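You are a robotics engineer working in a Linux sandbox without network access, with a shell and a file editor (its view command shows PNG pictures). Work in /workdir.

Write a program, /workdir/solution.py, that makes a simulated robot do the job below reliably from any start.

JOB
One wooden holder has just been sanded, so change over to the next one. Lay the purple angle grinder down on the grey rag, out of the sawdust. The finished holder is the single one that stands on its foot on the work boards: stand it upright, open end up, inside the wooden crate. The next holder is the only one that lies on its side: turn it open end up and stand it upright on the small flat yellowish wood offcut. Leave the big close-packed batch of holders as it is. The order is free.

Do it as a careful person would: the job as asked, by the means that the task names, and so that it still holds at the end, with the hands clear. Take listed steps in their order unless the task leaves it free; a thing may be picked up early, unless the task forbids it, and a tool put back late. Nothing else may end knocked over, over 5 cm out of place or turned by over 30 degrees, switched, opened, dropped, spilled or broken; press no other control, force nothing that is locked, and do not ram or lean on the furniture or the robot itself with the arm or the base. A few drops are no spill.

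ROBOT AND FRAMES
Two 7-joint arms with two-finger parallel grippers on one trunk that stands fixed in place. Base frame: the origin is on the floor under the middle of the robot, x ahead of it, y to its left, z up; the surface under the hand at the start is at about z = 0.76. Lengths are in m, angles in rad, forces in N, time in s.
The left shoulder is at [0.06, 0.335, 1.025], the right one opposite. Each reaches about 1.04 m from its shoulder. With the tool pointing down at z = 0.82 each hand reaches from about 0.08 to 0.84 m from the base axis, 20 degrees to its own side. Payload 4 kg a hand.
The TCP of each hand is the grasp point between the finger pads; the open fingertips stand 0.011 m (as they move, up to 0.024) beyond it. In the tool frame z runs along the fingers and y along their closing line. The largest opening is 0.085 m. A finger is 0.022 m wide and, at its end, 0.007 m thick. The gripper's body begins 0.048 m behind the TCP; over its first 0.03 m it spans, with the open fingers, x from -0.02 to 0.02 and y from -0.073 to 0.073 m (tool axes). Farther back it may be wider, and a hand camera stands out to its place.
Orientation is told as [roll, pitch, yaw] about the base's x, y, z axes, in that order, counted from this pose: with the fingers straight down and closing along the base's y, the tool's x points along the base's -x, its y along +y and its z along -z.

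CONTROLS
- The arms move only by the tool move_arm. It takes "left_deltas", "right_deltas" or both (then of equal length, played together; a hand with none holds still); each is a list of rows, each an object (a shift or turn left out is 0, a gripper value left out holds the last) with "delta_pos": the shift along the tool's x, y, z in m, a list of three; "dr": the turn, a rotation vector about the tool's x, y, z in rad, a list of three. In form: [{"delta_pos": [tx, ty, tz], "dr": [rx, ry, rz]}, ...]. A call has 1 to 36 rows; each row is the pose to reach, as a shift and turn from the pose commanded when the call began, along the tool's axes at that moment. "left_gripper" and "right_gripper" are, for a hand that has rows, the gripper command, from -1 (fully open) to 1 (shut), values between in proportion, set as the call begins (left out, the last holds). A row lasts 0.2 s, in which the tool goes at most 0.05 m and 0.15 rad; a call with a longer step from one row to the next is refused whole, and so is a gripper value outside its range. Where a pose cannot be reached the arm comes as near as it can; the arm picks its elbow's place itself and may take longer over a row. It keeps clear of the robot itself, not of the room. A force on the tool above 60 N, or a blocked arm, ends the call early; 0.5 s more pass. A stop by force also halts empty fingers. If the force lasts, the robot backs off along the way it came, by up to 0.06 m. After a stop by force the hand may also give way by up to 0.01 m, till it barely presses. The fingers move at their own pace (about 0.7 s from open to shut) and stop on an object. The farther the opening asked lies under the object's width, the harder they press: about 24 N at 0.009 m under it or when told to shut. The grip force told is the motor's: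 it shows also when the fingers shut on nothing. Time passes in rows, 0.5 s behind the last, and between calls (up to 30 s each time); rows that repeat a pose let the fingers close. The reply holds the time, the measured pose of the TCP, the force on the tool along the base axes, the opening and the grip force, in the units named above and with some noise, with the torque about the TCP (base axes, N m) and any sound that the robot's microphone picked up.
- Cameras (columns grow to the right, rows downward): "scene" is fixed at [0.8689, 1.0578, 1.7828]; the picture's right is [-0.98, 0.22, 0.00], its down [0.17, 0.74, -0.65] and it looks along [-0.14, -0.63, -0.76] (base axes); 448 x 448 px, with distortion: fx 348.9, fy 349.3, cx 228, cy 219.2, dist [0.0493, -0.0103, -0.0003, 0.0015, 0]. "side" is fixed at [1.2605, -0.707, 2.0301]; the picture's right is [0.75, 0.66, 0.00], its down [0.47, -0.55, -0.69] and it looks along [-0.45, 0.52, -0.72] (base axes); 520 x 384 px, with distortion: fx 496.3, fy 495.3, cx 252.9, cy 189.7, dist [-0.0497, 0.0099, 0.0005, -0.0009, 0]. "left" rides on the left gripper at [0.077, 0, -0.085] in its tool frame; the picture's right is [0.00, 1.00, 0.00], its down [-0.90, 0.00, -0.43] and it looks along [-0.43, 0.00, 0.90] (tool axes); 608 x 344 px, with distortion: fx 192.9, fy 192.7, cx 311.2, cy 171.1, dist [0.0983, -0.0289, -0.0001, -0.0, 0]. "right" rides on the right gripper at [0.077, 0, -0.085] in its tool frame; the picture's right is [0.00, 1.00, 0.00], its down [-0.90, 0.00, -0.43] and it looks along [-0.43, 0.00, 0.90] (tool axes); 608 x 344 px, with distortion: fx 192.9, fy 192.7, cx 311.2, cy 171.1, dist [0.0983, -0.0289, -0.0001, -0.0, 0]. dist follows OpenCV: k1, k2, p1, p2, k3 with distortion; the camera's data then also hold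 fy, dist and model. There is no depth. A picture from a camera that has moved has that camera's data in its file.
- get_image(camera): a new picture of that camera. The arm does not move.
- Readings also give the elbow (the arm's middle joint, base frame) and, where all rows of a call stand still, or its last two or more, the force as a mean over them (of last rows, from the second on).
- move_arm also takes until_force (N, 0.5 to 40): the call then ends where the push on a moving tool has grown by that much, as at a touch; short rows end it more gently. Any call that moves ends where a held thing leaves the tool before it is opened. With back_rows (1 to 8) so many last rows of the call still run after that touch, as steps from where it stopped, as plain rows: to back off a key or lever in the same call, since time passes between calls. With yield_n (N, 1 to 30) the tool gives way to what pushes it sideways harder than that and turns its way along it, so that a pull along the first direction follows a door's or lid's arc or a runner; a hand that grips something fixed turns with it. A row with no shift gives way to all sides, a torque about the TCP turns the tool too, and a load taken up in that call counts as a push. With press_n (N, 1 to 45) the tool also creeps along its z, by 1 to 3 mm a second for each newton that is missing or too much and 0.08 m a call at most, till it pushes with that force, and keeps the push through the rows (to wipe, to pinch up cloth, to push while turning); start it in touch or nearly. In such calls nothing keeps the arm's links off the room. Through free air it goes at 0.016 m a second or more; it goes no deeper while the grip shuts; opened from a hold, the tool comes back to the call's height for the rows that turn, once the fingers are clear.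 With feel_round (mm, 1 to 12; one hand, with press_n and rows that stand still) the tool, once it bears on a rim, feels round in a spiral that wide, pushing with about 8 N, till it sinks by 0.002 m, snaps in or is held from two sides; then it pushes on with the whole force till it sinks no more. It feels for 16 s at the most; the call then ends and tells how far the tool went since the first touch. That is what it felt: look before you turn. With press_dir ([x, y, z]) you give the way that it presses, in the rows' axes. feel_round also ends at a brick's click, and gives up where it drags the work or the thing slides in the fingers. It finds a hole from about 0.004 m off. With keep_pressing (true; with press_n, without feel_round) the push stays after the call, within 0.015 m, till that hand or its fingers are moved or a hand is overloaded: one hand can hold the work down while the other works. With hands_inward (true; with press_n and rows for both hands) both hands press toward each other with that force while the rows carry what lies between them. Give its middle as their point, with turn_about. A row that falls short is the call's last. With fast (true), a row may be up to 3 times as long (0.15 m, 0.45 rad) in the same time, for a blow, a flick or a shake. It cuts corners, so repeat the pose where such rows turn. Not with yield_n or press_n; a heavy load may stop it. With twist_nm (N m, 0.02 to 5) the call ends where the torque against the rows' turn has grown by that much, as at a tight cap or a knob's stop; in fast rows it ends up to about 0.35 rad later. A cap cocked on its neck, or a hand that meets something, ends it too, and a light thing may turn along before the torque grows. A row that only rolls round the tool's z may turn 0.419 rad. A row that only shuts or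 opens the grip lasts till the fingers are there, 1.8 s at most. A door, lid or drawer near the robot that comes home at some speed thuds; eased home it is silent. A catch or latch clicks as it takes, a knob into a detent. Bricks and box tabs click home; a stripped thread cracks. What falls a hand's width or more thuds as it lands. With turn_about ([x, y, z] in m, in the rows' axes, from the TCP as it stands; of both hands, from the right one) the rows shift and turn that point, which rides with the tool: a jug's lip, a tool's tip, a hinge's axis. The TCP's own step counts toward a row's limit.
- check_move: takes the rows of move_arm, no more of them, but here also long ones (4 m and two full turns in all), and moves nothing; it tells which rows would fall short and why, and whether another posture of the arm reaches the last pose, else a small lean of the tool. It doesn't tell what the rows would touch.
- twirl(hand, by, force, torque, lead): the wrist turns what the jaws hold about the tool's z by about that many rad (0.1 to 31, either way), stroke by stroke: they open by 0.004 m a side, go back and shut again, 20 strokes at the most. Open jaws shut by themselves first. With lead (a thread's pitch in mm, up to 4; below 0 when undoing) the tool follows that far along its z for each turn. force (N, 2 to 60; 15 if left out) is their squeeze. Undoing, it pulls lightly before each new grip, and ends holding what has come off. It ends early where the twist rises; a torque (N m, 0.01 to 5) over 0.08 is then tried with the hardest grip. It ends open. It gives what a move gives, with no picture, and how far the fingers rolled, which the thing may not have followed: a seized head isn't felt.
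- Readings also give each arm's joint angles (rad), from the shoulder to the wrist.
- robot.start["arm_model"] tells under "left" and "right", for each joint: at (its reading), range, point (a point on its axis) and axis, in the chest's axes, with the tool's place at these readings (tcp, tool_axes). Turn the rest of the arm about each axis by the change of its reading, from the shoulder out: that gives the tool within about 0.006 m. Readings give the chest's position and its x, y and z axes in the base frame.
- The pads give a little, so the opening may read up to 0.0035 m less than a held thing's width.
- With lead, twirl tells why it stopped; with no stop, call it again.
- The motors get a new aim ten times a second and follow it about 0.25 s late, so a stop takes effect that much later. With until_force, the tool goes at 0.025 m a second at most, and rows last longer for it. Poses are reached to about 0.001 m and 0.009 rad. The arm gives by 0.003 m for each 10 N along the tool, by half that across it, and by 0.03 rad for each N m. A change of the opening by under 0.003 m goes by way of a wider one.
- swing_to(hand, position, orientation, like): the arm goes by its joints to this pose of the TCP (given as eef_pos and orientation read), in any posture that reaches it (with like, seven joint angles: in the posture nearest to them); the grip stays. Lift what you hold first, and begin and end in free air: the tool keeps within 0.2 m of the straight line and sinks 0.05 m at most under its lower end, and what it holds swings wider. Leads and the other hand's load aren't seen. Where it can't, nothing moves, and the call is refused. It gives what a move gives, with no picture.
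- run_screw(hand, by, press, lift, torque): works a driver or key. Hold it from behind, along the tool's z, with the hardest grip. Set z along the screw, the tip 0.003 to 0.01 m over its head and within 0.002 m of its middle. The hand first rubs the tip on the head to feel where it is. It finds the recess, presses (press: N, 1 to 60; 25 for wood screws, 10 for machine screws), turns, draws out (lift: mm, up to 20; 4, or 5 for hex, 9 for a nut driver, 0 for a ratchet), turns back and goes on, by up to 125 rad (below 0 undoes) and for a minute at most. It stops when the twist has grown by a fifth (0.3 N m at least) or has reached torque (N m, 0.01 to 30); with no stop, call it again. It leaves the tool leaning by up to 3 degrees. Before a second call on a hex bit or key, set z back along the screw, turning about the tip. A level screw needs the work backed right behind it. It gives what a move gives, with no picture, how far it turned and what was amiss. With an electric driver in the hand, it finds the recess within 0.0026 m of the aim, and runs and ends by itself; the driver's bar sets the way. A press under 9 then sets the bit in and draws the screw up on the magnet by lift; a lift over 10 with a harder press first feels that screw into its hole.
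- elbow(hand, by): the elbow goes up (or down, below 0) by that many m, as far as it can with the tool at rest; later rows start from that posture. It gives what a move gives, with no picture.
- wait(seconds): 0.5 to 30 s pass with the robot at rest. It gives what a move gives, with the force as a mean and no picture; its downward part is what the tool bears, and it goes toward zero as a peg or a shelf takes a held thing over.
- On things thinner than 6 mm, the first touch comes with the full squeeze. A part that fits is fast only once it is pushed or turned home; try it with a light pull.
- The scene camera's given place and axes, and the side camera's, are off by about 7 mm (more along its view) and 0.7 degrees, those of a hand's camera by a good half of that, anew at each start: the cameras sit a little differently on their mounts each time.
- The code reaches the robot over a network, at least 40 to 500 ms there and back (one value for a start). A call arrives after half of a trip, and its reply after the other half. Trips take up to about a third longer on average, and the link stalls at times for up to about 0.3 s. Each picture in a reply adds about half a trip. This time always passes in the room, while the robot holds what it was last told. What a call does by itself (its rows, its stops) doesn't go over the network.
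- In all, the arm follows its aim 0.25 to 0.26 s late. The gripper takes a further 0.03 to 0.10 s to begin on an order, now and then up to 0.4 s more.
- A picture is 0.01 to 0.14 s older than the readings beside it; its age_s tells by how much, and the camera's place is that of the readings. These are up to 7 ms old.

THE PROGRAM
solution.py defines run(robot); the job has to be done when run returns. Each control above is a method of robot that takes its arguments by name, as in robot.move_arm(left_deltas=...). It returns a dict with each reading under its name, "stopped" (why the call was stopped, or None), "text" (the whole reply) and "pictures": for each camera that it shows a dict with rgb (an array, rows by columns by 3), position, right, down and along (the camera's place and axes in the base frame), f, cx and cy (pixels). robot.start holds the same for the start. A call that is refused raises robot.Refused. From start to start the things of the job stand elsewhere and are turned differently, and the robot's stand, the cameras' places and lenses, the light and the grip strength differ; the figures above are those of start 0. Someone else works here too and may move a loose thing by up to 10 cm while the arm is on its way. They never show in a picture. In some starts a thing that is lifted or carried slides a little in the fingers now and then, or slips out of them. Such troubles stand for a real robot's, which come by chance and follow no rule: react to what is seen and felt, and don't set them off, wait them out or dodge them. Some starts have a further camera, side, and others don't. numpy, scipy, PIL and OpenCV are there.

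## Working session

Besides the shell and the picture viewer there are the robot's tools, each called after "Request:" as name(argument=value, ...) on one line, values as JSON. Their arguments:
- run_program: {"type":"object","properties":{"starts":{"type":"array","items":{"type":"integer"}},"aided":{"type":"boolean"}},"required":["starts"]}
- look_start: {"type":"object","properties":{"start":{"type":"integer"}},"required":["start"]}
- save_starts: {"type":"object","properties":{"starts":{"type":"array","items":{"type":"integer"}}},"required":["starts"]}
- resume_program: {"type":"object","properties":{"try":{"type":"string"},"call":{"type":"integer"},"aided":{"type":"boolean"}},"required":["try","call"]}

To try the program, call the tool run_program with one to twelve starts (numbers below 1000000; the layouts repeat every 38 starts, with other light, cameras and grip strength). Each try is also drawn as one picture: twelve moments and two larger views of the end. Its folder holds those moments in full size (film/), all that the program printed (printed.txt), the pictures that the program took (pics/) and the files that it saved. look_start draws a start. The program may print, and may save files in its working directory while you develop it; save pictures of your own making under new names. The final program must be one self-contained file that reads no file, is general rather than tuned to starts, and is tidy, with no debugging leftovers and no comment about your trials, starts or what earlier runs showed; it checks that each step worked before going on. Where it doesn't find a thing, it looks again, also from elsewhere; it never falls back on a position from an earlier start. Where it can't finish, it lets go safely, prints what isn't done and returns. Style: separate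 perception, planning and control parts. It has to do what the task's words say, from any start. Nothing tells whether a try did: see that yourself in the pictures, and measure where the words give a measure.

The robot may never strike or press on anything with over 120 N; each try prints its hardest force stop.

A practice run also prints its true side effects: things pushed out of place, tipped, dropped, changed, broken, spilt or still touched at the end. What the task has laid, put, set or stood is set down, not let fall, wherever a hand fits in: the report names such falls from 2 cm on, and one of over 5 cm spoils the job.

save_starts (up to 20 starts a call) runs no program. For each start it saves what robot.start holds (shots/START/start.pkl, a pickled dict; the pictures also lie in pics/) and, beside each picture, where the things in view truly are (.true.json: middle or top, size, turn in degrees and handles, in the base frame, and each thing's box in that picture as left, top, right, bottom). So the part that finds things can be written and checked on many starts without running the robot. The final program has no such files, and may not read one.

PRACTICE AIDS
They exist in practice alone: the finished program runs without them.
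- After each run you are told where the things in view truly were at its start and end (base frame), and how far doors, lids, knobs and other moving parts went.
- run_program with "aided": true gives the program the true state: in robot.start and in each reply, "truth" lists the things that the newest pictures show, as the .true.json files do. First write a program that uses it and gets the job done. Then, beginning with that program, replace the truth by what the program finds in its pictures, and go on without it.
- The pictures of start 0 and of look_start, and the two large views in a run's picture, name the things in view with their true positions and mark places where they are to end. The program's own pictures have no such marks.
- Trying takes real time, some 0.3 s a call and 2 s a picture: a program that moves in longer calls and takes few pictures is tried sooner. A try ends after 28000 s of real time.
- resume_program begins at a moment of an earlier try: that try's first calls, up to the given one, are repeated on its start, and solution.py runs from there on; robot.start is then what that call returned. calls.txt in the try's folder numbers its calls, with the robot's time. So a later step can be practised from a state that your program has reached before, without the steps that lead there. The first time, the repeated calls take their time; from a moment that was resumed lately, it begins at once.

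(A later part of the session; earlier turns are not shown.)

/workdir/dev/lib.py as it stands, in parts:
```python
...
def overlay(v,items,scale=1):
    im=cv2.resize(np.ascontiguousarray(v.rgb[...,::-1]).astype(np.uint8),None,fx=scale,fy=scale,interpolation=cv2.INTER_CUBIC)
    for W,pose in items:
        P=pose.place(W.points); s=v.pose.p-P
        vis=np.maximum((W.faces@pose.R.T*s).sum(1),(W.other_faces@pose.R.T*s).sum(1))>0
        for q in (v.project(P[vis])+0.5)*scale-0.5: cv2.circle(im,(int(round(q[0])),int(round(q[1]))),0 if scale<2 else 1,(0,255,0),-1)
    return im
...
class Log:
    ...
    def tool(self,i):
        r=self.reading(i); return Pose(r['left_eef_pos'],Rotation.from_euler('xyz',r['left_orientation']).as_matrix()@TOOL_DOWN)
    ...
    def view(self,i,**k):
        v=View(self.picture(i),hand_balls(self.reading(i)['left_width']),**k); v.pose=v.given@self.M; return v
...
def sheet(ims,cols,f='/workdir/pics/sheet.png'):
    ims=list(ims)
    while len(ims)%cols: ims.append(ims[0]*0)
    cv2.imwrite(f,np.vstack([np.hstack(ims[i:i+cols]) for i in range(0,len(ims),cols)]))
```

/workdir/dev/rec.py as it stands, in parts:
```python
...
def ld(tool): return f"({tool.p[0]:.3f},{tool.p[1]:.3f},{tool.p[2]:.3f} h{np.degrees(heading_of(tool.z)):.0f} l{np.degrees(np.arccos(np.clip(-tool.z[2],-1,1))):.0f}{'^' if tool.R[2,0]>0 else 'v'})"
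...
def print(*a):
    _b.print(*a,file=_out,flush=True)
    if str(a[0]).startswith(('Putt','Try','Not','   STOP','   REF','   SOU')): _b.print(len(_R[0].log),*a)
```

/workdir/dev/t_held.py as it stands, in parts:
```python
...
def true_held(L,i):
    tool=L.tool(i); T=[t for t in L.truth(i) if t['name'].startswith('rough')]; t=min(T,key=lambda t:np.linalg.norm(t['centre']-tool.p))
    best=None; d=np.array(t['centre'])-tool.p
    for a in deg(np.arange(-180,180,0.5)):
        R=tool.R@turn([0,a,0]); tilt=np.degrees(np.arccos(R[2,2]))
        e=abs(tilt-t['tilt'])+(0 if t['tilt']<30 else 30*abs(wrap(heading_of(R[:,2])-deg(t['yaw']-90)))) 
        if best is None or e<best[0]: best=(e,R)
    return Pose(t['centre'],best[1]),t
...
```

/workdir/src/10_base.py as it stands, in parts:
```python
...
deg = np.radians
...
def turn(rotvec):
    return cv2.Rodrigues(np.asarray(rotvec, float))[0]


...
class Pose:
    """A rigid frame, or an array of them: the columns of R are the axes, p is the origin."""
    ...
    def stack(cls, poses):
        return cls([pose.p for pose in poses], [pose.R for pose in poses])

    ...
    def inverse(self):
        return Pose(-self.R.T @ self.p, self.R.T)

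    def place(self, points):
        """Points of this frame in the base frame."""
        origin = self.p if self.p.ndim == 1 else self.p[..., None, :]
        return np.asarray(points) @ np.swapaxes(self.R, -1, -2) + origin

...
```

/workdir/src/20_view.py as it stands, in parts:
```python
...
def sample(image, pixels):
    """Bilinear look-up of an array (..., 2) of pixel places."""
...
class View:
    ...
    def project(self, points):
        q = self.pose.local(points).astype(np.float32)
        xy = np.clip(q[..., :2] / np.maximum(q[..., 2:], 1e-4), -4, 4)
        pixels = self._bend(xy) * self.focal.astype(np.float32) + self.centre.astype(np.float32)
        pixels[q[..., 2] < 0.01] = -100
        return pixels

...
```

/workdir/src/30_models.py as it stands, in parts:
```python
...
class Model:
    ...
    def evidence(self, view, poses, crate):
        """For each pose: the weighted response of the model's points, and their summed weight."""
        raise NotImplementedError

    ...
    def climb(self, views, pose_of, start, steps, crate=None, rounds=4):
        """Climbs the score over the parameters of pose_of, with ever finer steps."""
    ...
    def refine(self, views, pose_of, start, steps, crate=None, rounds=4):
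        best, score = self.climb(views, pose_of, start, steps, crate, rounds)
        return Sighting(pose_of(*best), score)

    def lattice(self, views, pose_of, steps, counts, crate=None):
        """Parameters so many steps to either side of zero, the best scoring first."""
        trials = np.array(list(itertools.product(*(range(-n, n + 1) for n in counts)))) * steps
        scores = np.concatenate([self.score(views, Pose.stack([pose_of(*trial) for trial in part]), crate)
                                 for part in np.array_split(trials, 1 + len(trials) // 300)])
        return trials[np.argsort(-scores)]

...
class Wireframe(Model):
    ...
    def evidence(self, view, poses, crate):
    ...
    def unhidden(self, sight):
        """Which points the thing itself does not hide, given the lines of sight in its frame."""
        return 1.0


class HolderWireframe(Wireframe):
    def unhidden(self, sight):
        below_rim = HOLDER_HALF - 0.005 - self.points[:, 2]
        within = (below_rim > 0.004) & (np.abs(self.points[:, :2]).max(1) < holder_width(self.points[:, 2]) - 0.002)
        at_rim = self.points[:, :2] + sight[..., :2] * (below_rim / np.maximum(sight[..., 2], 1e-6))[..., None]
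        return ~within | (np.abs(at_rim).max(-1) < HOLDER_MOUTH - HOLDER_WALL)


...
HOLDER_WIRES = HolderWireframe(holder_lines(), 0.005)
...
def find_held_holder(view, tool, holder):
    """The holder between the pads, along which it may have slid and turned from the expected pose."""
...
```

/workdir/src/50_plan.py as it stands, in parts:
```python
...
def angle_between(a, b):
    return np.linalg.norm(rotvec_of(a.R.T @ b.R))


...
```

```bash
cd /workdir && cat src/70_look.py src/75_handling.py src/80_job.py
```

```text
# =============================================================================
# Looking about: the camera is taken to where the scene needs checking
# =============================================================================

# Tool places (x, y, z, heading, lean, roll; degrees) from which the left hand's camera covers the bench.
SURVEY = [(0.42, 0.50, 1.14, -40, 20, 0), (0.40, 0.65, 1.12, 40, 20, 0), (0.55, 0.85, 1.12, 20, 35, 0),
          (0.72, 0.65, 1.20, 10, 50, 0), (0.72, 0.35, 1.20, 35, 45, 0), (0.82, 0.22, 1.12, -10, 50, 0),
          (0.70, -0.02, 1.10, -5, 40, -30), (0.52, 0.18, 1.12, -50, 25, 0)]
SECOND_SURVEY = [(0.45, 0.30, 1.15, 0, 20, 0), (0.70, 0.10, 1.15, -30, 40, 0), (0.90, 0.35, 1.15, 0, 60, 0),
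                 (0.85, 0.70, 1.18, 25, 60, 0), (0.62, 0.75, 1.15, 60, 35, 0), (0.48, 0.55, 1.15, 10, 20, 0)]

MODELS = {"crate": CRATE_WIRES, "offcut": OFFCUT_WIRES, "finished": HOLDER_WIRES, "next": HOLDER_WIRES,
          "grinder": GRINDER_BODY}
LEAST_SCORE = {"crate": 0.25, "offcut": 0.35, "finished": 0.27, "next": 0.27, "grinder": 0.25}
VIEW_DISTANCE = {"crate": 0.30, "offcut": 0.28, "finished": 0.30, "next": 0.30, "grinder": 0.30, "rag": 0.34}


def trusted(name, sighting):
    if sighting is None or sighting.score < LEAST_SCORE[name]:
        raise Trouble(f"the {NAMES[name]} is not seen")
    return sighting.pose


class Lookout:
    """Keeps the scene up to date. `load` are the balls of a thing in the hand, if there is one."""

    def __init__(self, arm):
        self.arm = arm
        self.scene = None
        self.bench = None
        self.held = None

    def _view_from(self, tool, load=None):
        boxes = [] if self.scene is None else self.scene.boxes(self.held)
        self.arm.travel(tool, whole_hand(self.arm.width, load), boxes)
        return self.arm.look(load)

    def _views_from(self, tools, load=None):
        views = []
        for tool in tools:
            try:
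                views.append(self._view_from(tool, load))
            except Trouble:
                continue
        return views or [self.arm.look(load)]

    def _tour(self, places, load=None):
        return self._views_from([Pose(place[:3], tool_axes(*deg(place[3:]))) for place in places], load)

    def _close_views(self, name, load=None):
        arm = self.arm
        return self._views_from(plan_viewpoints(arm.reach, arm.joints, self.scene, name, VIEW_DISTANCE[name], 3,
                                                whole_hand(arm.width, load)), load)

    def survey(self):
        views = self._tour(SURVEY)
        try:
            self._first_scene(views)
        except Trouble:
            self._first_scene(views + self._tour(SECOND_SURVEY))

    def _first_scene(self, views):
        self.arm.mount, ground = calibrate(views)
        crate = trusted("crate", find_crate(views, ground))
        self.bench = BenchMap(views, ground, crate)
        rag = find_rag(views, ground, crate, self.bench)
        if rag is None:
            raise Trouble("the rag is not seen")
        holders = [trusted(name, next((sighting for sighting in find_holders(views, ground, stance, crate=crate)
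                                       if not in_crate(crate, sighting.pose.p)), None))
                   for name, stance in (("finished", "standing"), ("next", "lying"))]
        self.scene = Scene(ground, crate, *holders, trusted("offcut", find_offcut(views, ground, crate=crate)),
                           trusted("grinder", find_grinder(views, ground, crate=crate)), rag,
                           self.bench.bare_places())

    def _find(self, name, views, near):
        scene = self.scene
        if name == "crate":
            return find_crate(views, scene.ground, near)
        if name == "offcut":
            return find_offcut(views, scene.ground, near, scene.crate)
        if name == "grinder":
            return find_grinder(views, scene.ground, near, scene.crate)
        other = scene.next if name == "finished" else scene.finished
        found = [sighting for rise, stances in ((0.0, STANCES), (CRATE_FLOOR, STANCES), (OFFCUT_HEIGHT, STANCES[:1]))
                 if rise != CRATE_FLOOR or near is None or gap(near, scene.crate.p) < 0.35
                 for stance in stances
                 for sighting in find_holders(views, scene.ground + rise, stance, near, scene.crate, 4)
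                 if in_crate(scene.crate, sighting.pose.p) == (rise == CRATE_FLOOR)
                 and gap(sighting.pose.p, other.p) > 0.05]
        return max(found, key=lambda sighting: sighting.score, default=None)

    def locate(self, name, load=None):
        """Looks for a thing where it was last, then all over the bench."""
        views = self._close_views(name, load)
        try:
            pose = trusted(name, self._find(name, views, getattr(self.scene, name).p))
        except Trouble:
            pose = trusted(name, self._find(name, views + self._tour(SECOND_SURVEY, load), None))
        setattr(self.scene, name, pose)

    def confirm(self, name, load=None):
        """Whether a picture from here shows a thing where it was, to a few millimetres; notes where exactly."""
        crate = None if name == "crate" else self.scene.crate
        sighting = MODELS[name].track([self.arm.look(load)], getattr(self.scene, name), crate)
        if sighting.score < LEAST_SCORE[name]:
            return False
        if name != "grinder":
            setattr(self.scene, name, sighting.pose)
        return True

    def locate_rag(self):
        scene = self.scene
        rag = find_rag(self._close_views("rag"), scene.ground, scene.crate, self.bench, rag_middle(scene.rag))
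        if rag is None:
            views = self._tour(SURVEY)
            self.bench = BenchMap(views, scene.ground, scene.crate)
            rag = find_rag(views, scene.ground, scene.crate, self.bench)
        if rag is None:
            raise Trouble("the rag is not seen")
        scene.rag = rag


# =============================================================================
# Handling: taking, carrying and setting down, checked by sight and touch
# =============================================================================

HOVER = 0.030           # a holder is held this high over its place for a last look
HOLDING_WIDTH = 0.045   # fingers that have come closer than this hold nothing


def squared(in_hand):
    """A holder's pose in the tool's frame once the pads have squared and centred it."""
    across = np.argmax(np.abs(in_hand.R[1, :2]))
    axis = np.cross(in_hand.R[:, across] * np.sign(in_hand.R[1, across]), (0, 1, 0))
    sine = max(np.linalg.norm(axis), 1e-9)
    straightened = Pose(R=turn(axis / sine * np.arcsin(sine))) @ in_hand
    return Pose(straightened.p * (1, 0, 1), straightened.R)


class Handler:
    """The working hand, with what it holds."""

    def __init__(self, arm, lookout):
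        self.arm, self.lookout = arm, lookout
        self.in_hand = None     # the held thing's pose in the tool's frame

    @property
    def scene(self):
        return self.lookout.scene

    @property
    def held(self):
        return self.lookout.held

    def load(self):
        if self.held is None:
            return None
        return balls_in(self.in_hand, GRINDER_BALLS if self.held == "grinder" else HOLDER_BALLS)

    def travel(self, goal, then=None, pace=1.0):
        self.arm.travel(self.arm.reach.within(goal), whole_hand(self.arm.width, self.load()),
                        self.scene.boxes(self.held), then, pace)

    def tool_for(self, target):
        return target @ self.in_hand.inverse()

    def still_holds(self):
        """Whether the thing is still between the fingers; notes where it is, or was last."""
        if self.held is not None:
            setattr(self.scene, self.held, self.arm.pose @ self.in_hand)
            if self.arm.width < HOLDING_WIDTH:
                self.lookout.held = None
        return self.held is not None

    def check_hold(self):
        name = self.held
        if not self.still_holds():
            raise Trouble(f"the {NAMES[name]} has slipped out of the fingers")

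    def grasp(self, name, pick):
        """Shuts the fingers on a thing, after a last look at it."""
        arm = self.arm
        grip = getattr(self.scene, name).inverse() @ pick
        self.travel(pick.backed(APPROACH), then=pick)
        if not self.lookout.confirm(name):
            raise Trouble(f"the {NAMES[name]} is no longer where it was")
        pick = getattr(self.scene, name) @ grip
        arm.move(pick.backed(0.07), 0.5)
        if arm.feel_towards(pick, 4.0):
            raise Trouble(f"the fingers touched something on the way to the {NAMES[name]}")
        arm.open_to(0.0)
        if not HOLDING_WIDTH < arm.width < MAX_OPENING - 0.005:
            raise Trouble(f"the fingers missed the {NAMES[name]}")
        self.lookout.held, self.in_hand = name, arm.pose.inverse() @ getattr(self.scene, name)

    def release(self):
        """Opens the fingers and backs out along them."""
        self.still_holds()
        self.arm.open_to(MAX_OPENING)
        self.lookout.held = None
        self.arm.move(self.arm.pose.backed(APPROACH), 0.4)

    def let_go_safely(self):
        """Frees the hand after trouble. A holder goes onto bare boards, else straight down onto what is below."""
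        arm, name = self.arm, self.held
        if self.still_holds() and name != "grinder":
            try:
                stance = "standing" if stance_of(getattr(self.scene, name)) == "standing" else "lying"
                self.put_holder(lambda reach, scene: resting_places(reach, scene, name, stance))
            except Trouble:
                if self.still_holds():
                    arm.feel_towards(arm.pose.shifted((self.scene.ground - arm.pose.p[2]) * UP), 4.0)
                    self.release()
        elif self.still_holds():
            self.lower_grinder()
            self.release()
        if arm.width < MAX_OPENING - 0.003:
            arm.open_to(MAX_OPENING)

    # ---- holders

    def look_at_held_holder(self):
        self.check_hold()
        arm = self.arm
        sighting = find_held_holder(arm.look(), arm.pose, arm.pose @ self.in_hand)
        if sighting.score < 0.18:
            raise Trouble("the holder's seat in the fingers is not seen")
        self.in_hand = arm.pose.inverse() @ sighting.pose

    def take_holder(self, name, pick):
        self.grasp(name, pick)
        self.in_hand = squared(self.in_hand)
        self.arm.shift(HOVER * UP, 0.4)
        self.look_at_held_holder()

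    def put_holder(self, places_of, support=None):
        """Sets the held holder down at the best of the places, after a look at their support."""
        def best_target():
            return plan_placing(self.arm.reach, self.scene, self.held, places_of(self.arm.reach, self.scene),
                                self.in_hand.inverse())

        if support is not None:
            self.look_at_support(support, self.tool_for(best_target()))
        for _ in range(3):
            target, seat = best_target(), self.in_hand
            self.travel(self.tool_for(target.shifted(HOVER * UP)), then=self.tool_for(target), pace=0.6)
            self.look_at_held_holder()
            if angle_between(seat, self.in_hand) < deg(5) and np.linalg.norm(seat.p - self.in_hand.p) < 0.008:
                break
        self.set_down(target)

    def look_at_support(self, support, tool):
        arm = self.arm
        self.travel(plan_glance(arm.reach, self.scene, support, tool, whole_hand(arm.width, self.load()),
                                self.scene.boxes(self.held)), pace=0.8)
        self.look_at_held_holder()
        if not self.lookout.confirm(support, self.load()):
            self.lookout.locate(support, self.load())
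            self.look_at_held_holder()

    def set_down(self, target):
        arm, tool = self.arm, self.tool_for(target)
        arm.move(tool.shifted(0.02 * UP), 0.4)
        touched = arm.feel_towards(tool.shifted(-0.012 * UP), 2.5, 0.08)
        self.check_hold()
        if not touched or arm.pose.p[2] - tool.p[2] > 0.012:
            arm.shift(HOVER * UP, 0.4)
            raise Trouble("the holder did not meet its support where it should")
        self.release()

    # ---- crate

    def shift_crate(self, shift):
        """Slides the crate with the shut fingers, drawing or pushing it by its near wall."""
        arm, scene = self.arm, self.scene
        pulling = shift @ (arm.reach.shoulder - scene.crate.p) > 0
        tool, way = hand_at_wall(arm.reach, scene, shift if pulling else -shift, pulling), unit(shift)
        arm.open_to(0.0)
        self.travel(tool.shifted(0.07 * UP), then=tool)
        if not self.lookout.confirm("crate") or arm.feel_towards(tool, 4.0):
            raise Trouble("the crate is no longer where it was")
        if not arm.feel_towards(tool.shifted(0.035 * way), 3.0, 0.1):
            raise Trouble("the fingers missed the crate's wall")
        arm.shift(shift + 0.008 * pulling * way, 0.2)
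        arm.shift(-0.015 * way, 0.5)
        arm.shift(0.08 * UP, 0.5)
        arm.open_to(MAX_OPENING)

    # ---- grinder

    def slide_grinder(self, target):
        """Slides it along the boards, taking a part of its weight."""
        self.arm.shift((target.p - self.scene.grinder.p) * (1, 1, 0) + 0.003 * UP, 0.3)
        self.check_hold()
        self.lower_grinder()
        self.release()

    def carry_grinder(self, target):
        arm = self.arm
        arm.shift(GRINDER_CARRY_HEIGHT * UP, 0.3)
        self.check_hold()
        arm.move(self.tool_for(target).shifted(GRINDER_CARRY_HEIGHT * UP), 0.5)
        self.check_hold()
        self.lower_grinder()
        self.release()

    def lower_grinder(self):
        """Lowers it until the hand is rid of its weight."""
        arm = self.arm
        lowest = self.scene.ground + GRINDER_LYING_HEIGHT - 0.012
        if arm.pose.p[2] > lowest + 0.035:
            arm.feel_towards(arm.pose.shifted((lowest - arm.pose.p[2]) * UP), 6.0, 0.12)
        for _ in range(40):
            if arm.force[2] > -1.5 or arm.pose.p[2] < lowest - 0.02:
                break
            arm.sink(np.clip(-arm.force[2] / 3500, 0.002, 0.004))


# =============================================================================
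# The job
# =============================================================================

ROUNDS = 3
MOVES_PER_STEP = 7


@dataclass
class Step:
    thing: str
    goal: str
    advance: object     # makes one move towards the goal
    is_done: object


class Job:
    """The steps of the change-over, each carried on until the pictures show it done."""

    def __init__(self, robot):
        self.arm, self.idle_arm = Arm(robot, "left"), Arm(robot, "right")
        self.lookout = Lookout(self.arm)
        self.hand = Handler(self.arm, self.lookout)
        self.crate_drawn = np.zeros(3)
        self.steps = [
            Step("finished", "the finished holder standing in the crate", self.move_finished, self.finished_in_crate),
            Step("crate", "the crate back in its place", self.push_crate_back, self.crate_in_place),
            Step("next", "the next holder standing on the offcut", self.move_next, self.next_on_offcut),
            Step("grinder", "the grinder lying on the rag", self.move_grinder, self.grinder_on_rag)]

    @property
    def scene(self):
        return self.lookout.scene

    def move_holder(self, name, places_of, support):
        transfer = plan_holder(self.arm.reach, self.scene, name, places_of(self.arm.reach, self.scene))
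        self.hand.take_holder(name, transfer.pick)
        if transfer.final:
            self.hand.put_holder(places_of, support)
        else:
            self.hand.put_holder(lambda reach, scene: Places(Pose.stack([transfer.target]), np.zeros(1)))

    def move_crate(self, shift):
        scene, before = self.scene, self.scene.crate
        self.hand.shift_crate(shift)
        scene.crate = before.shifted(shift)
        self.lookout.locate("crate")
        self.crate_drawn += scene.crate.p - before.p
        if in_crate(before, scene.finished.p):
            scene.finished = scene.crate @ before.inverse() @ scene.finished

    def move_finished(self):
        shift = plan_crate_pull(self.arm.reach, self.scene)
        if shift.any():
            self.move_crate(shift)
        self.move_holder("finished", crate_places, "crate")
        self.lookout.locate("finished")

    def finished_in_crate(self):
        return stance_of(self.scene.finished) == "standing" and in_crate(self.scene.crate, self.scene.finished.p)

    def push_crate_back(self):
        self.move_crate(-self.crate_drawn)

    def crate_in_place(self):
        return np.linalg.norm(self.crate_drawn) < 0.02

    def move_next(self):
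        self.move_holder("next", offcut_places, "offcut")
        self.lookout.locate("next")

    def next_on_offcut(self):
        holder = self.scene.next
        return (stance_of(holder) == "standing" and gap(holder.p, self.scene.offcut.p) < 0.015
                and holder.p[2] - HOLDER_HALF > self.scene.ground + OFFCUT_HEIGHT / 2)

    def move_grinder(self):
        self.lookout.locate_rag()
        transfer = plan_grinder(self.arm.reach, self.scene)
        self.hand.grasp("grinder", transfer.pick)
        if transfer.final:
            self.hand.carry_grinder(transfer.target)
        else:
            self.hand.slide_grinder(transfer.target)
        self.lookout.locate("grinder")

    def grinder_on_rag(self):
        return gap(self.scene.grinder.place((GRINDER_BALANCE / 2, 0, 0)), rag_middle(self.scene.rag)) < 0.05

    def work_on(self, step):
        for _ in range(MOVES_PER_STEP):
            if step.is_done():
                return
            try:
                step.advance()
            except NoPlan as trouble:
                print(f"Putting off {step.goal}: {trouble}.")
                return self.hand.let_go_safely()
            except Trouble as trouble:
                print(f"Trying again for {step.goal}: {trouble}.")
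                self.hand.let_go_safely()
                self.lookout.locate(step.thing)

    def run(self):
        for arm in (self.arm, self.idle_arm):
            arm.move(arm.high(arm.pose))
        for arm in (self.idle_arm, self.arm):
            arm.swing(arm.home)
        self.lookout.survey()
        for _ in range(ROUNDS):
            for step in self.steps:
                try:
                    self.work_on(step)
                except Trouble as trouble:
                    print(f"Putting off {step.goal}: {trouble}.")
        self.hand.travel(self.arm.home)
        for step in self.steps:
            if not step.is_done():
                print(f"Not done: {step.goal}.")


def run(robot):
    Job(robot).run()
```

```bash
cd /workdir && cat dev/lib.py dev/rec.py dev/sheet.py dev/t_held.py dev/t_plan.py; ls runs shots
```

```text
import sys,pickle,time,glob,os
for _f in sorted(glob.glob('/workdir/src/*.py')): exec(compile(open(_f).read(),_f,'exec'))
def tr(truth,name,f=lambda t:True):
    for t in truth:
        if t['name']==name and f(t): return t
def overlay(v,items,scale=1):
    im=cv2.resize(np.ascontiguousarray(v.rgb[...,::-1]).astype(np.uint8),None,fx=scale,fy=scale,interpolation=cv2.INTER_CUBIC)
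    for W,pose in items:
        P=pose.place(W.points); s=v.pose.p-P
        vis=np.maximum((W.faces@pose.R.T*s).sum(1),(W.other_faces@pose.R.T*s).sum(1))>0
        for q in (v.project(P[vis])+0.5)*scale-0.5: cv2.circle(im,(int(round(q[0])),int(round(q[1]))),0 if scale<2 else 1,(0,255,0),-1)
    return im
def survey(f):
    D=pickle.load(open(f,'rb'))
    V=[View(s['pic'],hand_balls(0.085)) for s in D['shots'] if s['hand']=='left']
    c=f+'.cal'
    if os.path.exists(c): p,R,z=pickle.load(open(c,'rb')); M=Pose(p,R)
    else: M,z=calibrate(V); pickle.dump((M.p,M.R,z),open(c,'wb'))
    for v in V: v.pose=v.given@M
    T=D['start']['truth']+sum((s['truth'] for s in D['shots']),[])
    return V,M,z,T,D
sys.path.insert(0,'/workdir/dev')
def true_scene(s):
    import summ
    T=summ.truth(s); z=0.782
    c=tr(T,'crate'); h=tr(T,'rough wooden holder',lambda t:t['tilt']<30); l=tr(T,'rough wooden holder',lambda t:t['tilt']>30); o=tr(T,'wood offcut'); g=tr(T,'angle grinder'); r=tr(T,'grey rag')
    G=Grid((-0.1,0.1),(-0.13,0.09),0.01); rag=G.points(0)[...,:2].reshape(-1,2)+r['centre'][:2]
    off=np.array(l['centre'][:2])-[0.635,0.82]
    bare=Grid((0.38,1.1),(0.1,0.95),0.032).points(0)[...,:2].reshape(-1,2)+off
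    S=Scene(z,flat_pose(*c['top'][:2],z,deg(c['yaw'])),holder_pose('standing',*h['centre'][:2],deg(h['yaw']),z),holder_pose('lying',*l['centre'][:2],deg(110),z),flat_pose(*o['centre'][:2],z,deg(o['yaw'])),flat_pose(*g['centre'],deg(-4)),rag,bare)
    return S,pickle.load(open(f'/workdir/shots/{s}/start.pkl','rb'))
def ld(tool): return f"({tool.p[0]:.2f},{tool.p[1]:.2f},{tool.p[2]:.2f} h{np.degrees(heading_of(tool.z)):.0f} l{np.degrees(np.arccos(-tool.z[2])):.0f}{'^' if tool.R[2,0]>0 else 'v'})"
class Log:
    def __init__(self,run):
        f=f'/workdir/runs/{run}/log.pkl'; D=pickle.load(open(f,'rb')); self.start=D['start']; self.log=D['log']; self.run=run
        self.pics=[i for i,(n,k,r) in enumerate(self.log,1) if n=='get_image']
        c=f+'.cal'
        if os.path.exists(c): p,R,self.z=pickle.load(open(c,'rb')); self.M=Pose(p,R)
        else:
            self.M=Pose(); self.M,self.z=calibrate([self.view(i) for i in self.pics[:8]]); pickle.dump((self.M.p,self.M.R,self.z),open(c,'wb'))
    def reading(self,i):
        for n,k,r in self.log[:i][::-1]:
            if isinstance(r,dict) and 'left_eef_pos' in r: return r
    def tool(self,i):
        r=self.reading(i); return Pose(r['left_eef_pos'],Rotation.from_euler('xyz',r['left_orientation']).as_matrix()@TOOL_DOWN)
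    def picture(self,i): return self.log[i-1][2]['pictures']['left']
    def view(self,i,**k):
        v=View(self.picture(i),hand_balls(self.reading(i)['left_width']),**k); v.pose=v.given@self.M; return v
    def truth(self,i): return self.log[i-1][2].get('truth') or []
def sheet(ims,cols,f='/workdir/pics/sheet.png'):
    ims=list(ims)
    while len(ims)%cols: ims.append(ims[0]*0)
    cv2.imwrite(f,np.vstack([np.hstack(ims[i:i+cols]) for i in range(0,len(ims),cols)]))


# ---- dev tail: record calls
import pickle as _pk
class _Rec:
    def __init__(self, robot):
        self._r=robot; self.start=robot.start; self.Refused=robot.Refused; self.log=[]; self.truth=list(robot.start.get('truth') or []); self.t=0; self.last=[]
    def __getattr__(self,name):
        f=getattr(self._r,name)
        def call(**kw):
            try: r=f(**kw)
            except self._r.Refused as e:
                self.log.append((name,kw,str(e))); print('   REFUSED',name,e); raise
            self.log.append((name,kw,r)); self.t=r.get('time_s',self.t)
            if r.get('truth'): self.truth=list(r['truth'])+self.truth; self.last=list(r['truth'])
            if r.get('stopped') and 'until_force' not in kw: print('   STOP',len(self.log),name,r['stopped'])
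            if name=='check_move' and any('fall short' in k for k in r): print('   CHECK',len(self.log),r['text'][28:150].replace('\n',' '))
            for k in r:
                if 'sound' in k or 'heard' in k: print('   SOUND',len(self.log),k,r[k])
            return r
        return call
def tr(truth,name,f=lambda t:True):
    for t in truth:
        if t['name']==name and f(t): return t
def ld(tool): return f"({tool.p[0]:.3f},{tool.p[1]:.3f},{tool.p[2]:.3f} h{np.degrees(heading_of(tool.z)):.0f} l{np.degrees(np.arccos(np.clip(-tool.z[2],-1,1))):.0f}{'^' if tool.R[2,0]>0 else 'v'})"
_run=run
def run(robot):
    rec=_Rec(robot); _R[0]=rec
    try: _run(rec)
    finally: _pk.dump(dict(start=dict(robot.start),log=rec.log),open('log.pkl','wb'))
def _trace():
    import time
    def err(name,pose,rec):
        key={'finished':'rough wooden holder','next':'rough wooden holder','offcut':'wood offcut','grinder':'angle grinder','crate':'crate'}[name]
        T=[t for t in rec.last if t['name']==key]
        if not T: return ''
        c=lambda t:np.array(t.get('centre',t.get('top')))
        t=min(T,key=lambda t:np.linalg.norm(c(t)-pose.p))
        return f" err{np.round((pose.p-c(t))*1000).astype(int).tolist()} tilt {np.degrees(np.arccos(np.clip(pose.z[2],-1,1))):.0f}/{t.get('tilt')}"
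    def wrapm(cls,m,fmt):
        f=getattr(cls,m)
        def g(self,*a,**k):
            r=f(self,*a,**k); print(f'{len(_R[0].log):4d}',m,fmt(self,r,*a,**k)); return r
        setattr(cls,m,g)
    def wrapf(n,fmt):
        f=globals()[n]
        def g(*a,**k):
            r=f(*a,**k); s=fmt(r,*a,**k)
            if s is not None: print(f'{len(_R[0].log):4d}',n,s)
            return r
        globals()[n]=g
    sure=trusted
    def _sure(name,s):
        print(f'{len(_R[0].log):4d} see',name,None if s is None else f'{s.score:.2f} {s.pose.p.round(3)}'+err(name,s.pose,_R[0])); return sure(name,s)
    globals()['trusted']=_sure
    wrapm(Model,'track',lambda self,r,v,p,c=None:f"{r.score:.2f} d{np.round((r.pose.p-p.p)*1000).astype(int).tolist()}"+err({id(CRATE_WIRES):'crate',id(OFFCUT_WIRES):'offcut',id(GRINDER_BODY):'grinder'}.get(id(self),'next'),r.pose,_R[0]))
    wrapf('find_held_holder',lambda r,v,t,h:f"{r.score:.2f} d{np.round((r.pose.p-h.p)*1000).astype(int).tolist()} {np.degrees(angle_between(r.pose,h)):.0f}deg"+err('next',r.pose,_R[0]))
    wrapf('plan_holder',lambda r,*a:f'{ld(r.pick)} -> {r.target.p.round(3)} {r.final}')
    wrapf('plan_grinder',lambda r,*a:f'{ld(r.pick)} -> {r.target.p.round(3)} {r.final}')
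    wrapf('plan_crate_pull',lambda r,*a:r.round(3) if r.any() else None)
    wrapf('find_rag',lambda r,*a:None if r is None else f'{r.mean(0).round(3)} area {len(r)*16e-6:.3f}')
    wrapm(Arm,'feel_towards',lambda self,r,g,*a:f'{r} left {np.linalg.norm(g.p-self.pose.p)*1000:.0f}mm {ld(self.pose)}')
    wrapm(Handler,'grasp',lambda self,r,n,p:f'{self.arm.width}')
    wrapm(Arm,'swing',lambda self,r,g:ld(g))
_R=[None]; _trace()
import builtins as _b
_out=open('trace.txt','w')
def print(*a):
    _b.print(*a,file=_out,flush=True)
    if str(a[0]).startswith(('Putt','Try','Not','   STOP','   REF','   SOU')): _b.print(len(_R[0].log),*a)

import cv2,glob,sys,numpy as np
# sheet.py run cols width n1 n2 ...
run,cols,w=sys.argv[1],int(sys.argv[2]),int(sys.argv[3])
fs=sorted(glob.glob(f'/workdir/runs/{run}/pics/*.png'))
fs=[f for f in fs if (int(f.split('/')[-1][:3]) in map(int,sys.argv[4:]) if sys.argv[4:] else not f.split('/')[-1].startswith('000'))]
h=int(w*344/608)
def fit(im):
    s=min(w/im.shape[1],h/im.shape[0]); im=cv2.resize(im,None,fx=s,fy=s,interpolation=cv2.INTER_AREA); o=np.zeros((h,w,3),np.uint8); o[:im.shape[0],:im.shape[1]]=im[:h,:w]; return o
ims=[cv2.putText(fit(cv2.imread(f)),f.split('/')[-1][:-4],(5,15),0,0.5,(0,255,0),1) for f in fs]
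while len(ims)%cols: ims.append(ims[0]*0)
cv2.imwrite('/workdir/pics/sheet.png',np.vstack([np.hstack(ims[i:i+cols]) for i in range(0,len(ims),cols)]))
exec(open('/workdir/dev/lib.py').read())
def true_held(L,i):
    tool=L.tool(i); T=[t for t in L.truth(i) if t['name'].startswith('rough')]; t=min(T,key=lambda t:np.linalg.norm(t['centre']-tool.p))
    best=None; d=np.array(t['centre'])-tool.p
    for a in deg(np.arange(-180,180,0.5)):
        R=tool.R@turn([0,a,0]); tilt=np.degrees(np.arccos(R[2,2]))
        e=abs(tilt-t['tilt'])+(0 if t['tilt']<30 else 30*abs(wrap(heading_of(R[:,2])-deg(t['yaw']-90)))) 
        if best is None or e<best[0]: best=(e,R)
    return Pose(t['centre'],best[1]),t
if __name__=='__main__':
  L=Log('010_start1'); rng=np.random.default_rng(0)
  for i in (56,61,67,89,93,120,178,186):
    v=L.view(i); P,t=true_held(L,i); tool=L.tool(i); out=[]
    for k in range(3):
        off=Pose((rng.uniform(-.015,.015),0,rng.uniform(-.015,.015)),turn([0,rng.uniform(-.5,.5),0])) if k else Pose()
        t0=time.time(); r=find_held_holder(v,tool,tool@off@tool.inverse()@P)
        out.append(f"{r.score:.2f} {np.round((r.pose.p-P.p)*1000).astype(int)} {np.degrees(np.arccos(r.pose.z[2])):.0f}/{t['tilt']}")
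    print(i,' | '.join(out),f'{time.time()-t0:.1f}s')
exec(open('/workdir/dev/lib.py').read())
os.chdir('/workdir')
def tryit(f):
    try: return f()
    except Trouble as e: return e
for s in map(int,sys.argv[1:]):
    S,st=true_scene(s); R=Reach(st,'left'); t=time.time(); out=[str(s)]
    sh=tryit(lambda:plan_crate_pull(R,S))
    if isinstance(sh,Trouble):
        sh=tryit(lambda:plan_crate_pull(R,replace(S,next=offcut_places(R,S).poses[6]))); out.append('NEXT FIRST')
    out.append(str(sh) if isinstance(sh,Trouble) else f'pull {np.linalg.norm(sh):.2f} {time.time()-t:.0f}s')
    for name,pl in (('finished',crate_places),('next',offcut_places)):
        if name=='finished' and isinstance(sh,Trouble): continue
        S1=replace(S,crate=S.crate.shifted(sh)) if name=='finished' else S
        for k in range(3):
            p=tryit(lambda:plan_holder(R,S1,name,pl(R,S1)))
            if isinstance(p,Trouble): out.append(str(p)); break
            g=getattr(S1,name).inverse()@p.pick
            out.append(f'{name[0]} {ld(p.pick)}')
            S1=replace(S1,**{name:p.target})
            if p.final: break
    S1=S
    for k in range(3):
        p=tryit(lambda:plan_grinder(R,S1))
        if isinstance(p,Trouble): out.append(str(p)); break
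        out.append(f'g {ld(p.pick)}>{p.target.p[:2].round(2)}'); S1=replace(S1,grinder=p.target)
        if p.final: break
    print(' | '.join(out),f'{time.time()-t:.0f}s',flush=True)
runs:
003_start0
004_start0
004_start11
004_start13
004_start2
004_start4
004_start5
005_start0
006_start0
007_start0
008_start0
009_start14
010_start1

shots:
0
1
10
11
12
13
14
15
16
17
18
19
2
20
21
22
23
24
25
26
27
3
4
5
6
7
8
9
```

```bash
cd /workdir && cat > dev/t_held2.py <<'E'
exec(open('/workdir/dev/t_held.py').read().split("if __name__")[0])
L=Log('010_start1'); ims=[]
for i in (56,61,67,89):
    v=L.view(i); P,t=true_held(L,i); tool=L.tool(i)
    r=find_held_holder(v,tool,P)
    print(i,ld(tool),(tool.inverse()@P).p.round(3),t['tilt'],r.score,np.degrees(angle_between(r.pose,P)))
    a=overlay(v,[],2)[100:560,300:940]; b=overlay(v,[(HOLDER_WIRES,P)],2)[100:560,300:940]
    ims+=[a,b]
sheet([cv2.resize(i,None,fx=.8,fy=.8,interpolation=cv2.INTER_AREA) for i in ims],2)
E
python3 dev/t_held2.py
```

```text
56 (0.91,0.24,0.91 h25 l45^) [-0.03   0.     0.034] 0 0.3957237520040068 34.95042550298023
61 (0.90,0.50,1.15 h11 l44^) [-0.03  -0.     0.034] 1 0.4082136515675502 6.016056848873645
67 (0.97,0.51,0.93 h11 l47^) [-0.029  0.     0.034] 2 0.41948987503562873 0.8594366926962378
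89 (0.65,0.80,0.86 h109 l33^) [ 0.015 -0.     0.024] 87 0.40439707820241433 2.578310078088702
```

View /workdir/pics/sheet.png

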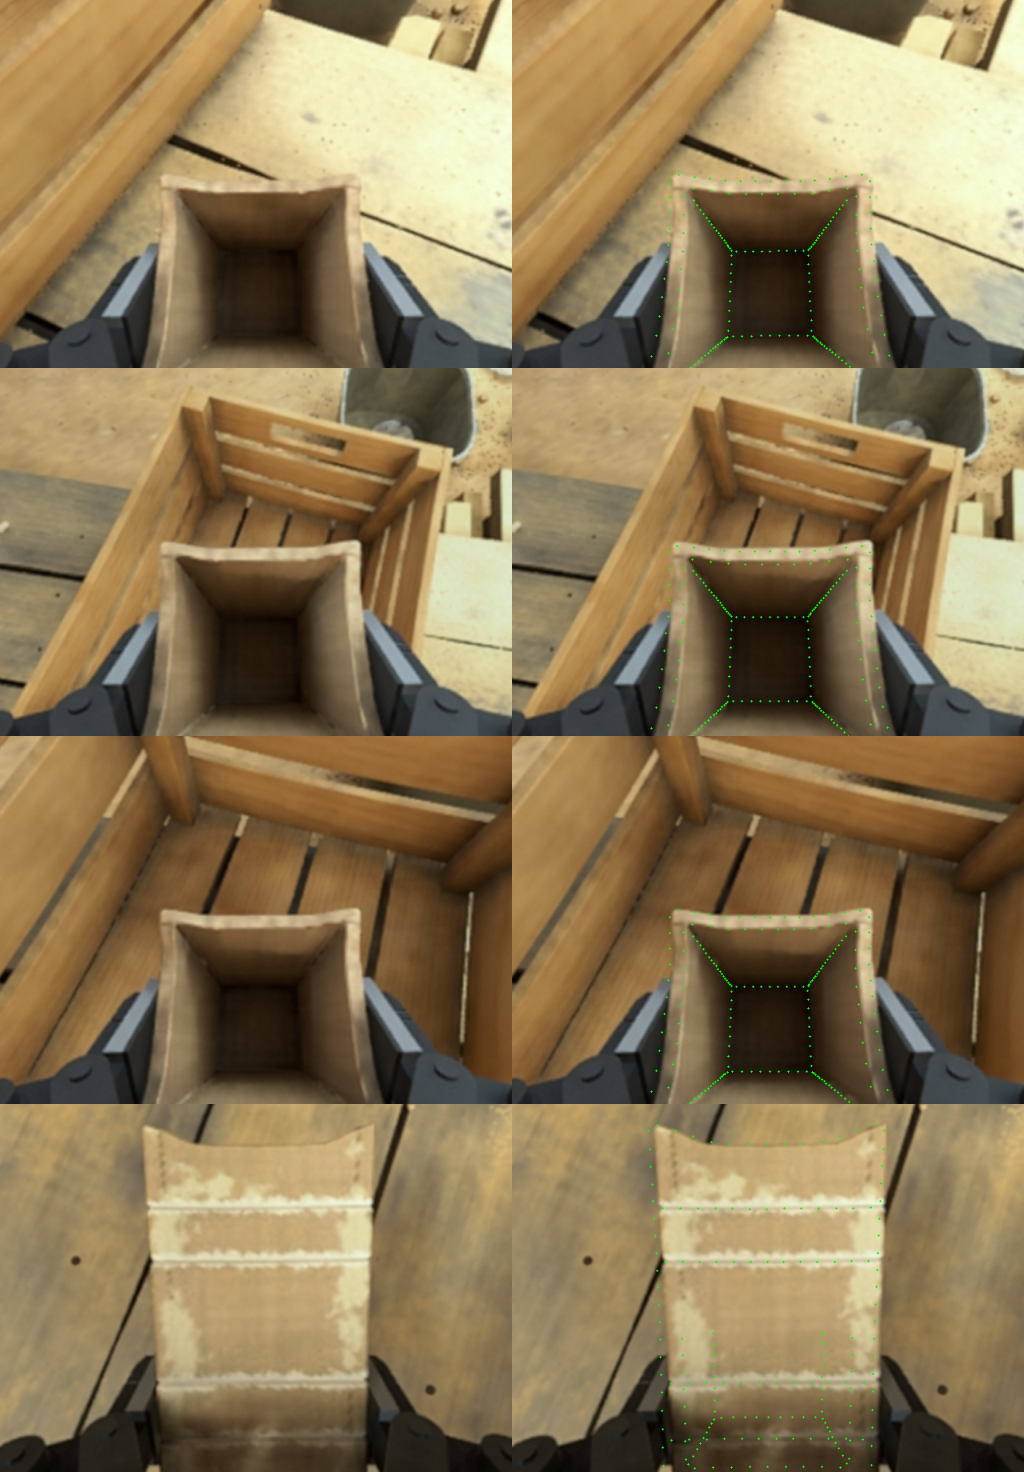

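```bash
cd /workdir && cat > dev/t_held2.py <<'E'
exec(open('/workdir/dev/t_held.py').read().split("if __name__")[0])
L=Log('010_start1'); ims=[]
def ov(v,pose):
    W=HOLDER_WIRES
    im=overlay(v,[],2); P=pose.place(W.points); sight=((v.pose.p-P)@pose.R)[None]
    facing=np.maximum((W.faces*sight).sum(-1),(W.other_faces*sight).sum(-1))[0]
    px=v.project(P); vis=(facing>0)&W.unhidden(sight)[0]&(sample(v.free,px)>0.5)
    for q in (px[vis]+0.5)*2-0.5: cv2.circle(im,(int(round(q[0])),int(round(q[1]))),2,(0,255,0),-1)
    return im[140:688,300:940]
for i in (56,):
    v=L.view(i); P,t=true_held(L,i); tool=L.tool(i)
    r=find_held_holder(v,tool,P)
    print((tool.inverse()@P).p.round(3),(tool.inverse()@r.pose).p.round(3),r.pose.z)
    ims+=[ov(v,P),ov(v,r.pose)]
    for a in np.arange(-40,41,5):
        def pose_of(x,z,y): return tool@Pose((x,y,z),turn([0,deg(a),0]))@tool.inverse()@P
        b=HOLDER_WIRES.lattice([v.coarse],lambda x,z:pose_of(x,z,0),(0.002,0.002),(12,12))[0]
        b,s=HOLDER_WIRES.climb([v.coarse],pose_of,[*b,0],(0.001,0.001,0.001),rounds=2)
        f=HOLDER_WIRES.refine([v],pose_of,b,(0.0005,0.0005,0.0003),rounds=2)
        print(a,(b*1000).round(0),round(s,2),round(f.score,2),[round(float(x[0]),1) for x in HOLDER_WIRES.evidence(v,Pose.stack([f.pose]),None)])
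sheet([cv2.resize(i,None,fx=.8,fy=.8,interpolation=cv2.INTER_AREA) for i in ims],2)
E
python3 dev/t_held2.py
```

```text
[-0.03   0.     0.034] [-0.037 -0.     0.007] [0.52213801 0.24237199 0.81769659]
-40 [11. -7.  0.] 0.42 0.32 [37.5, 83.0]
-35 [10. -6.  2.] 0.44 0.32 [42.7, 99.8]
-30 [  8. -10.   0.] 0.41 0.31 [39.7, 96.8]
-25 [ 4. -2.  1.] 0.38 0.29 [41.7, 110.3]
-20 [ 4. -6.  0.] 0.38 0.29 [38.7, 101.6]
-15 [  5. -11.   0.] 0.37 0.28 [38.7, 105.9]
-10 [-8. 14. -0.] 0.36 0.25 [54.9, 184.1]
-5 [ 2. -2.  0.] 0.37 0.31 [56.6, 152.3]
0 [ 4. -7.  0.] 0.32 0.28 [50.5, 149.1]
5 [ 10. -22.   1.] 0.25 0.21 [34.4, 131.0]
10 [-14.  25.  -6.] 0.31 0.23 [48.7, 182.4]
15 [-21.  30.   2.] 0.33 0.21 [47.2, 192.0]
20 [-4. 14.  0.] 0.39 0.29 [60.0, 173.7]
25 [-17.  29.   4.] 0.37 0.26 [52.9, 173.8]
30 [-14.  27.   2.] 0.35 0.24 [56.6, 200.9]
35 [-14.  24.  -1.] 0.31 0.2 [52.2, 225.1]
40 [-21.  29.  -1.] 0.26 0.2 [53.6, 237.2]
```

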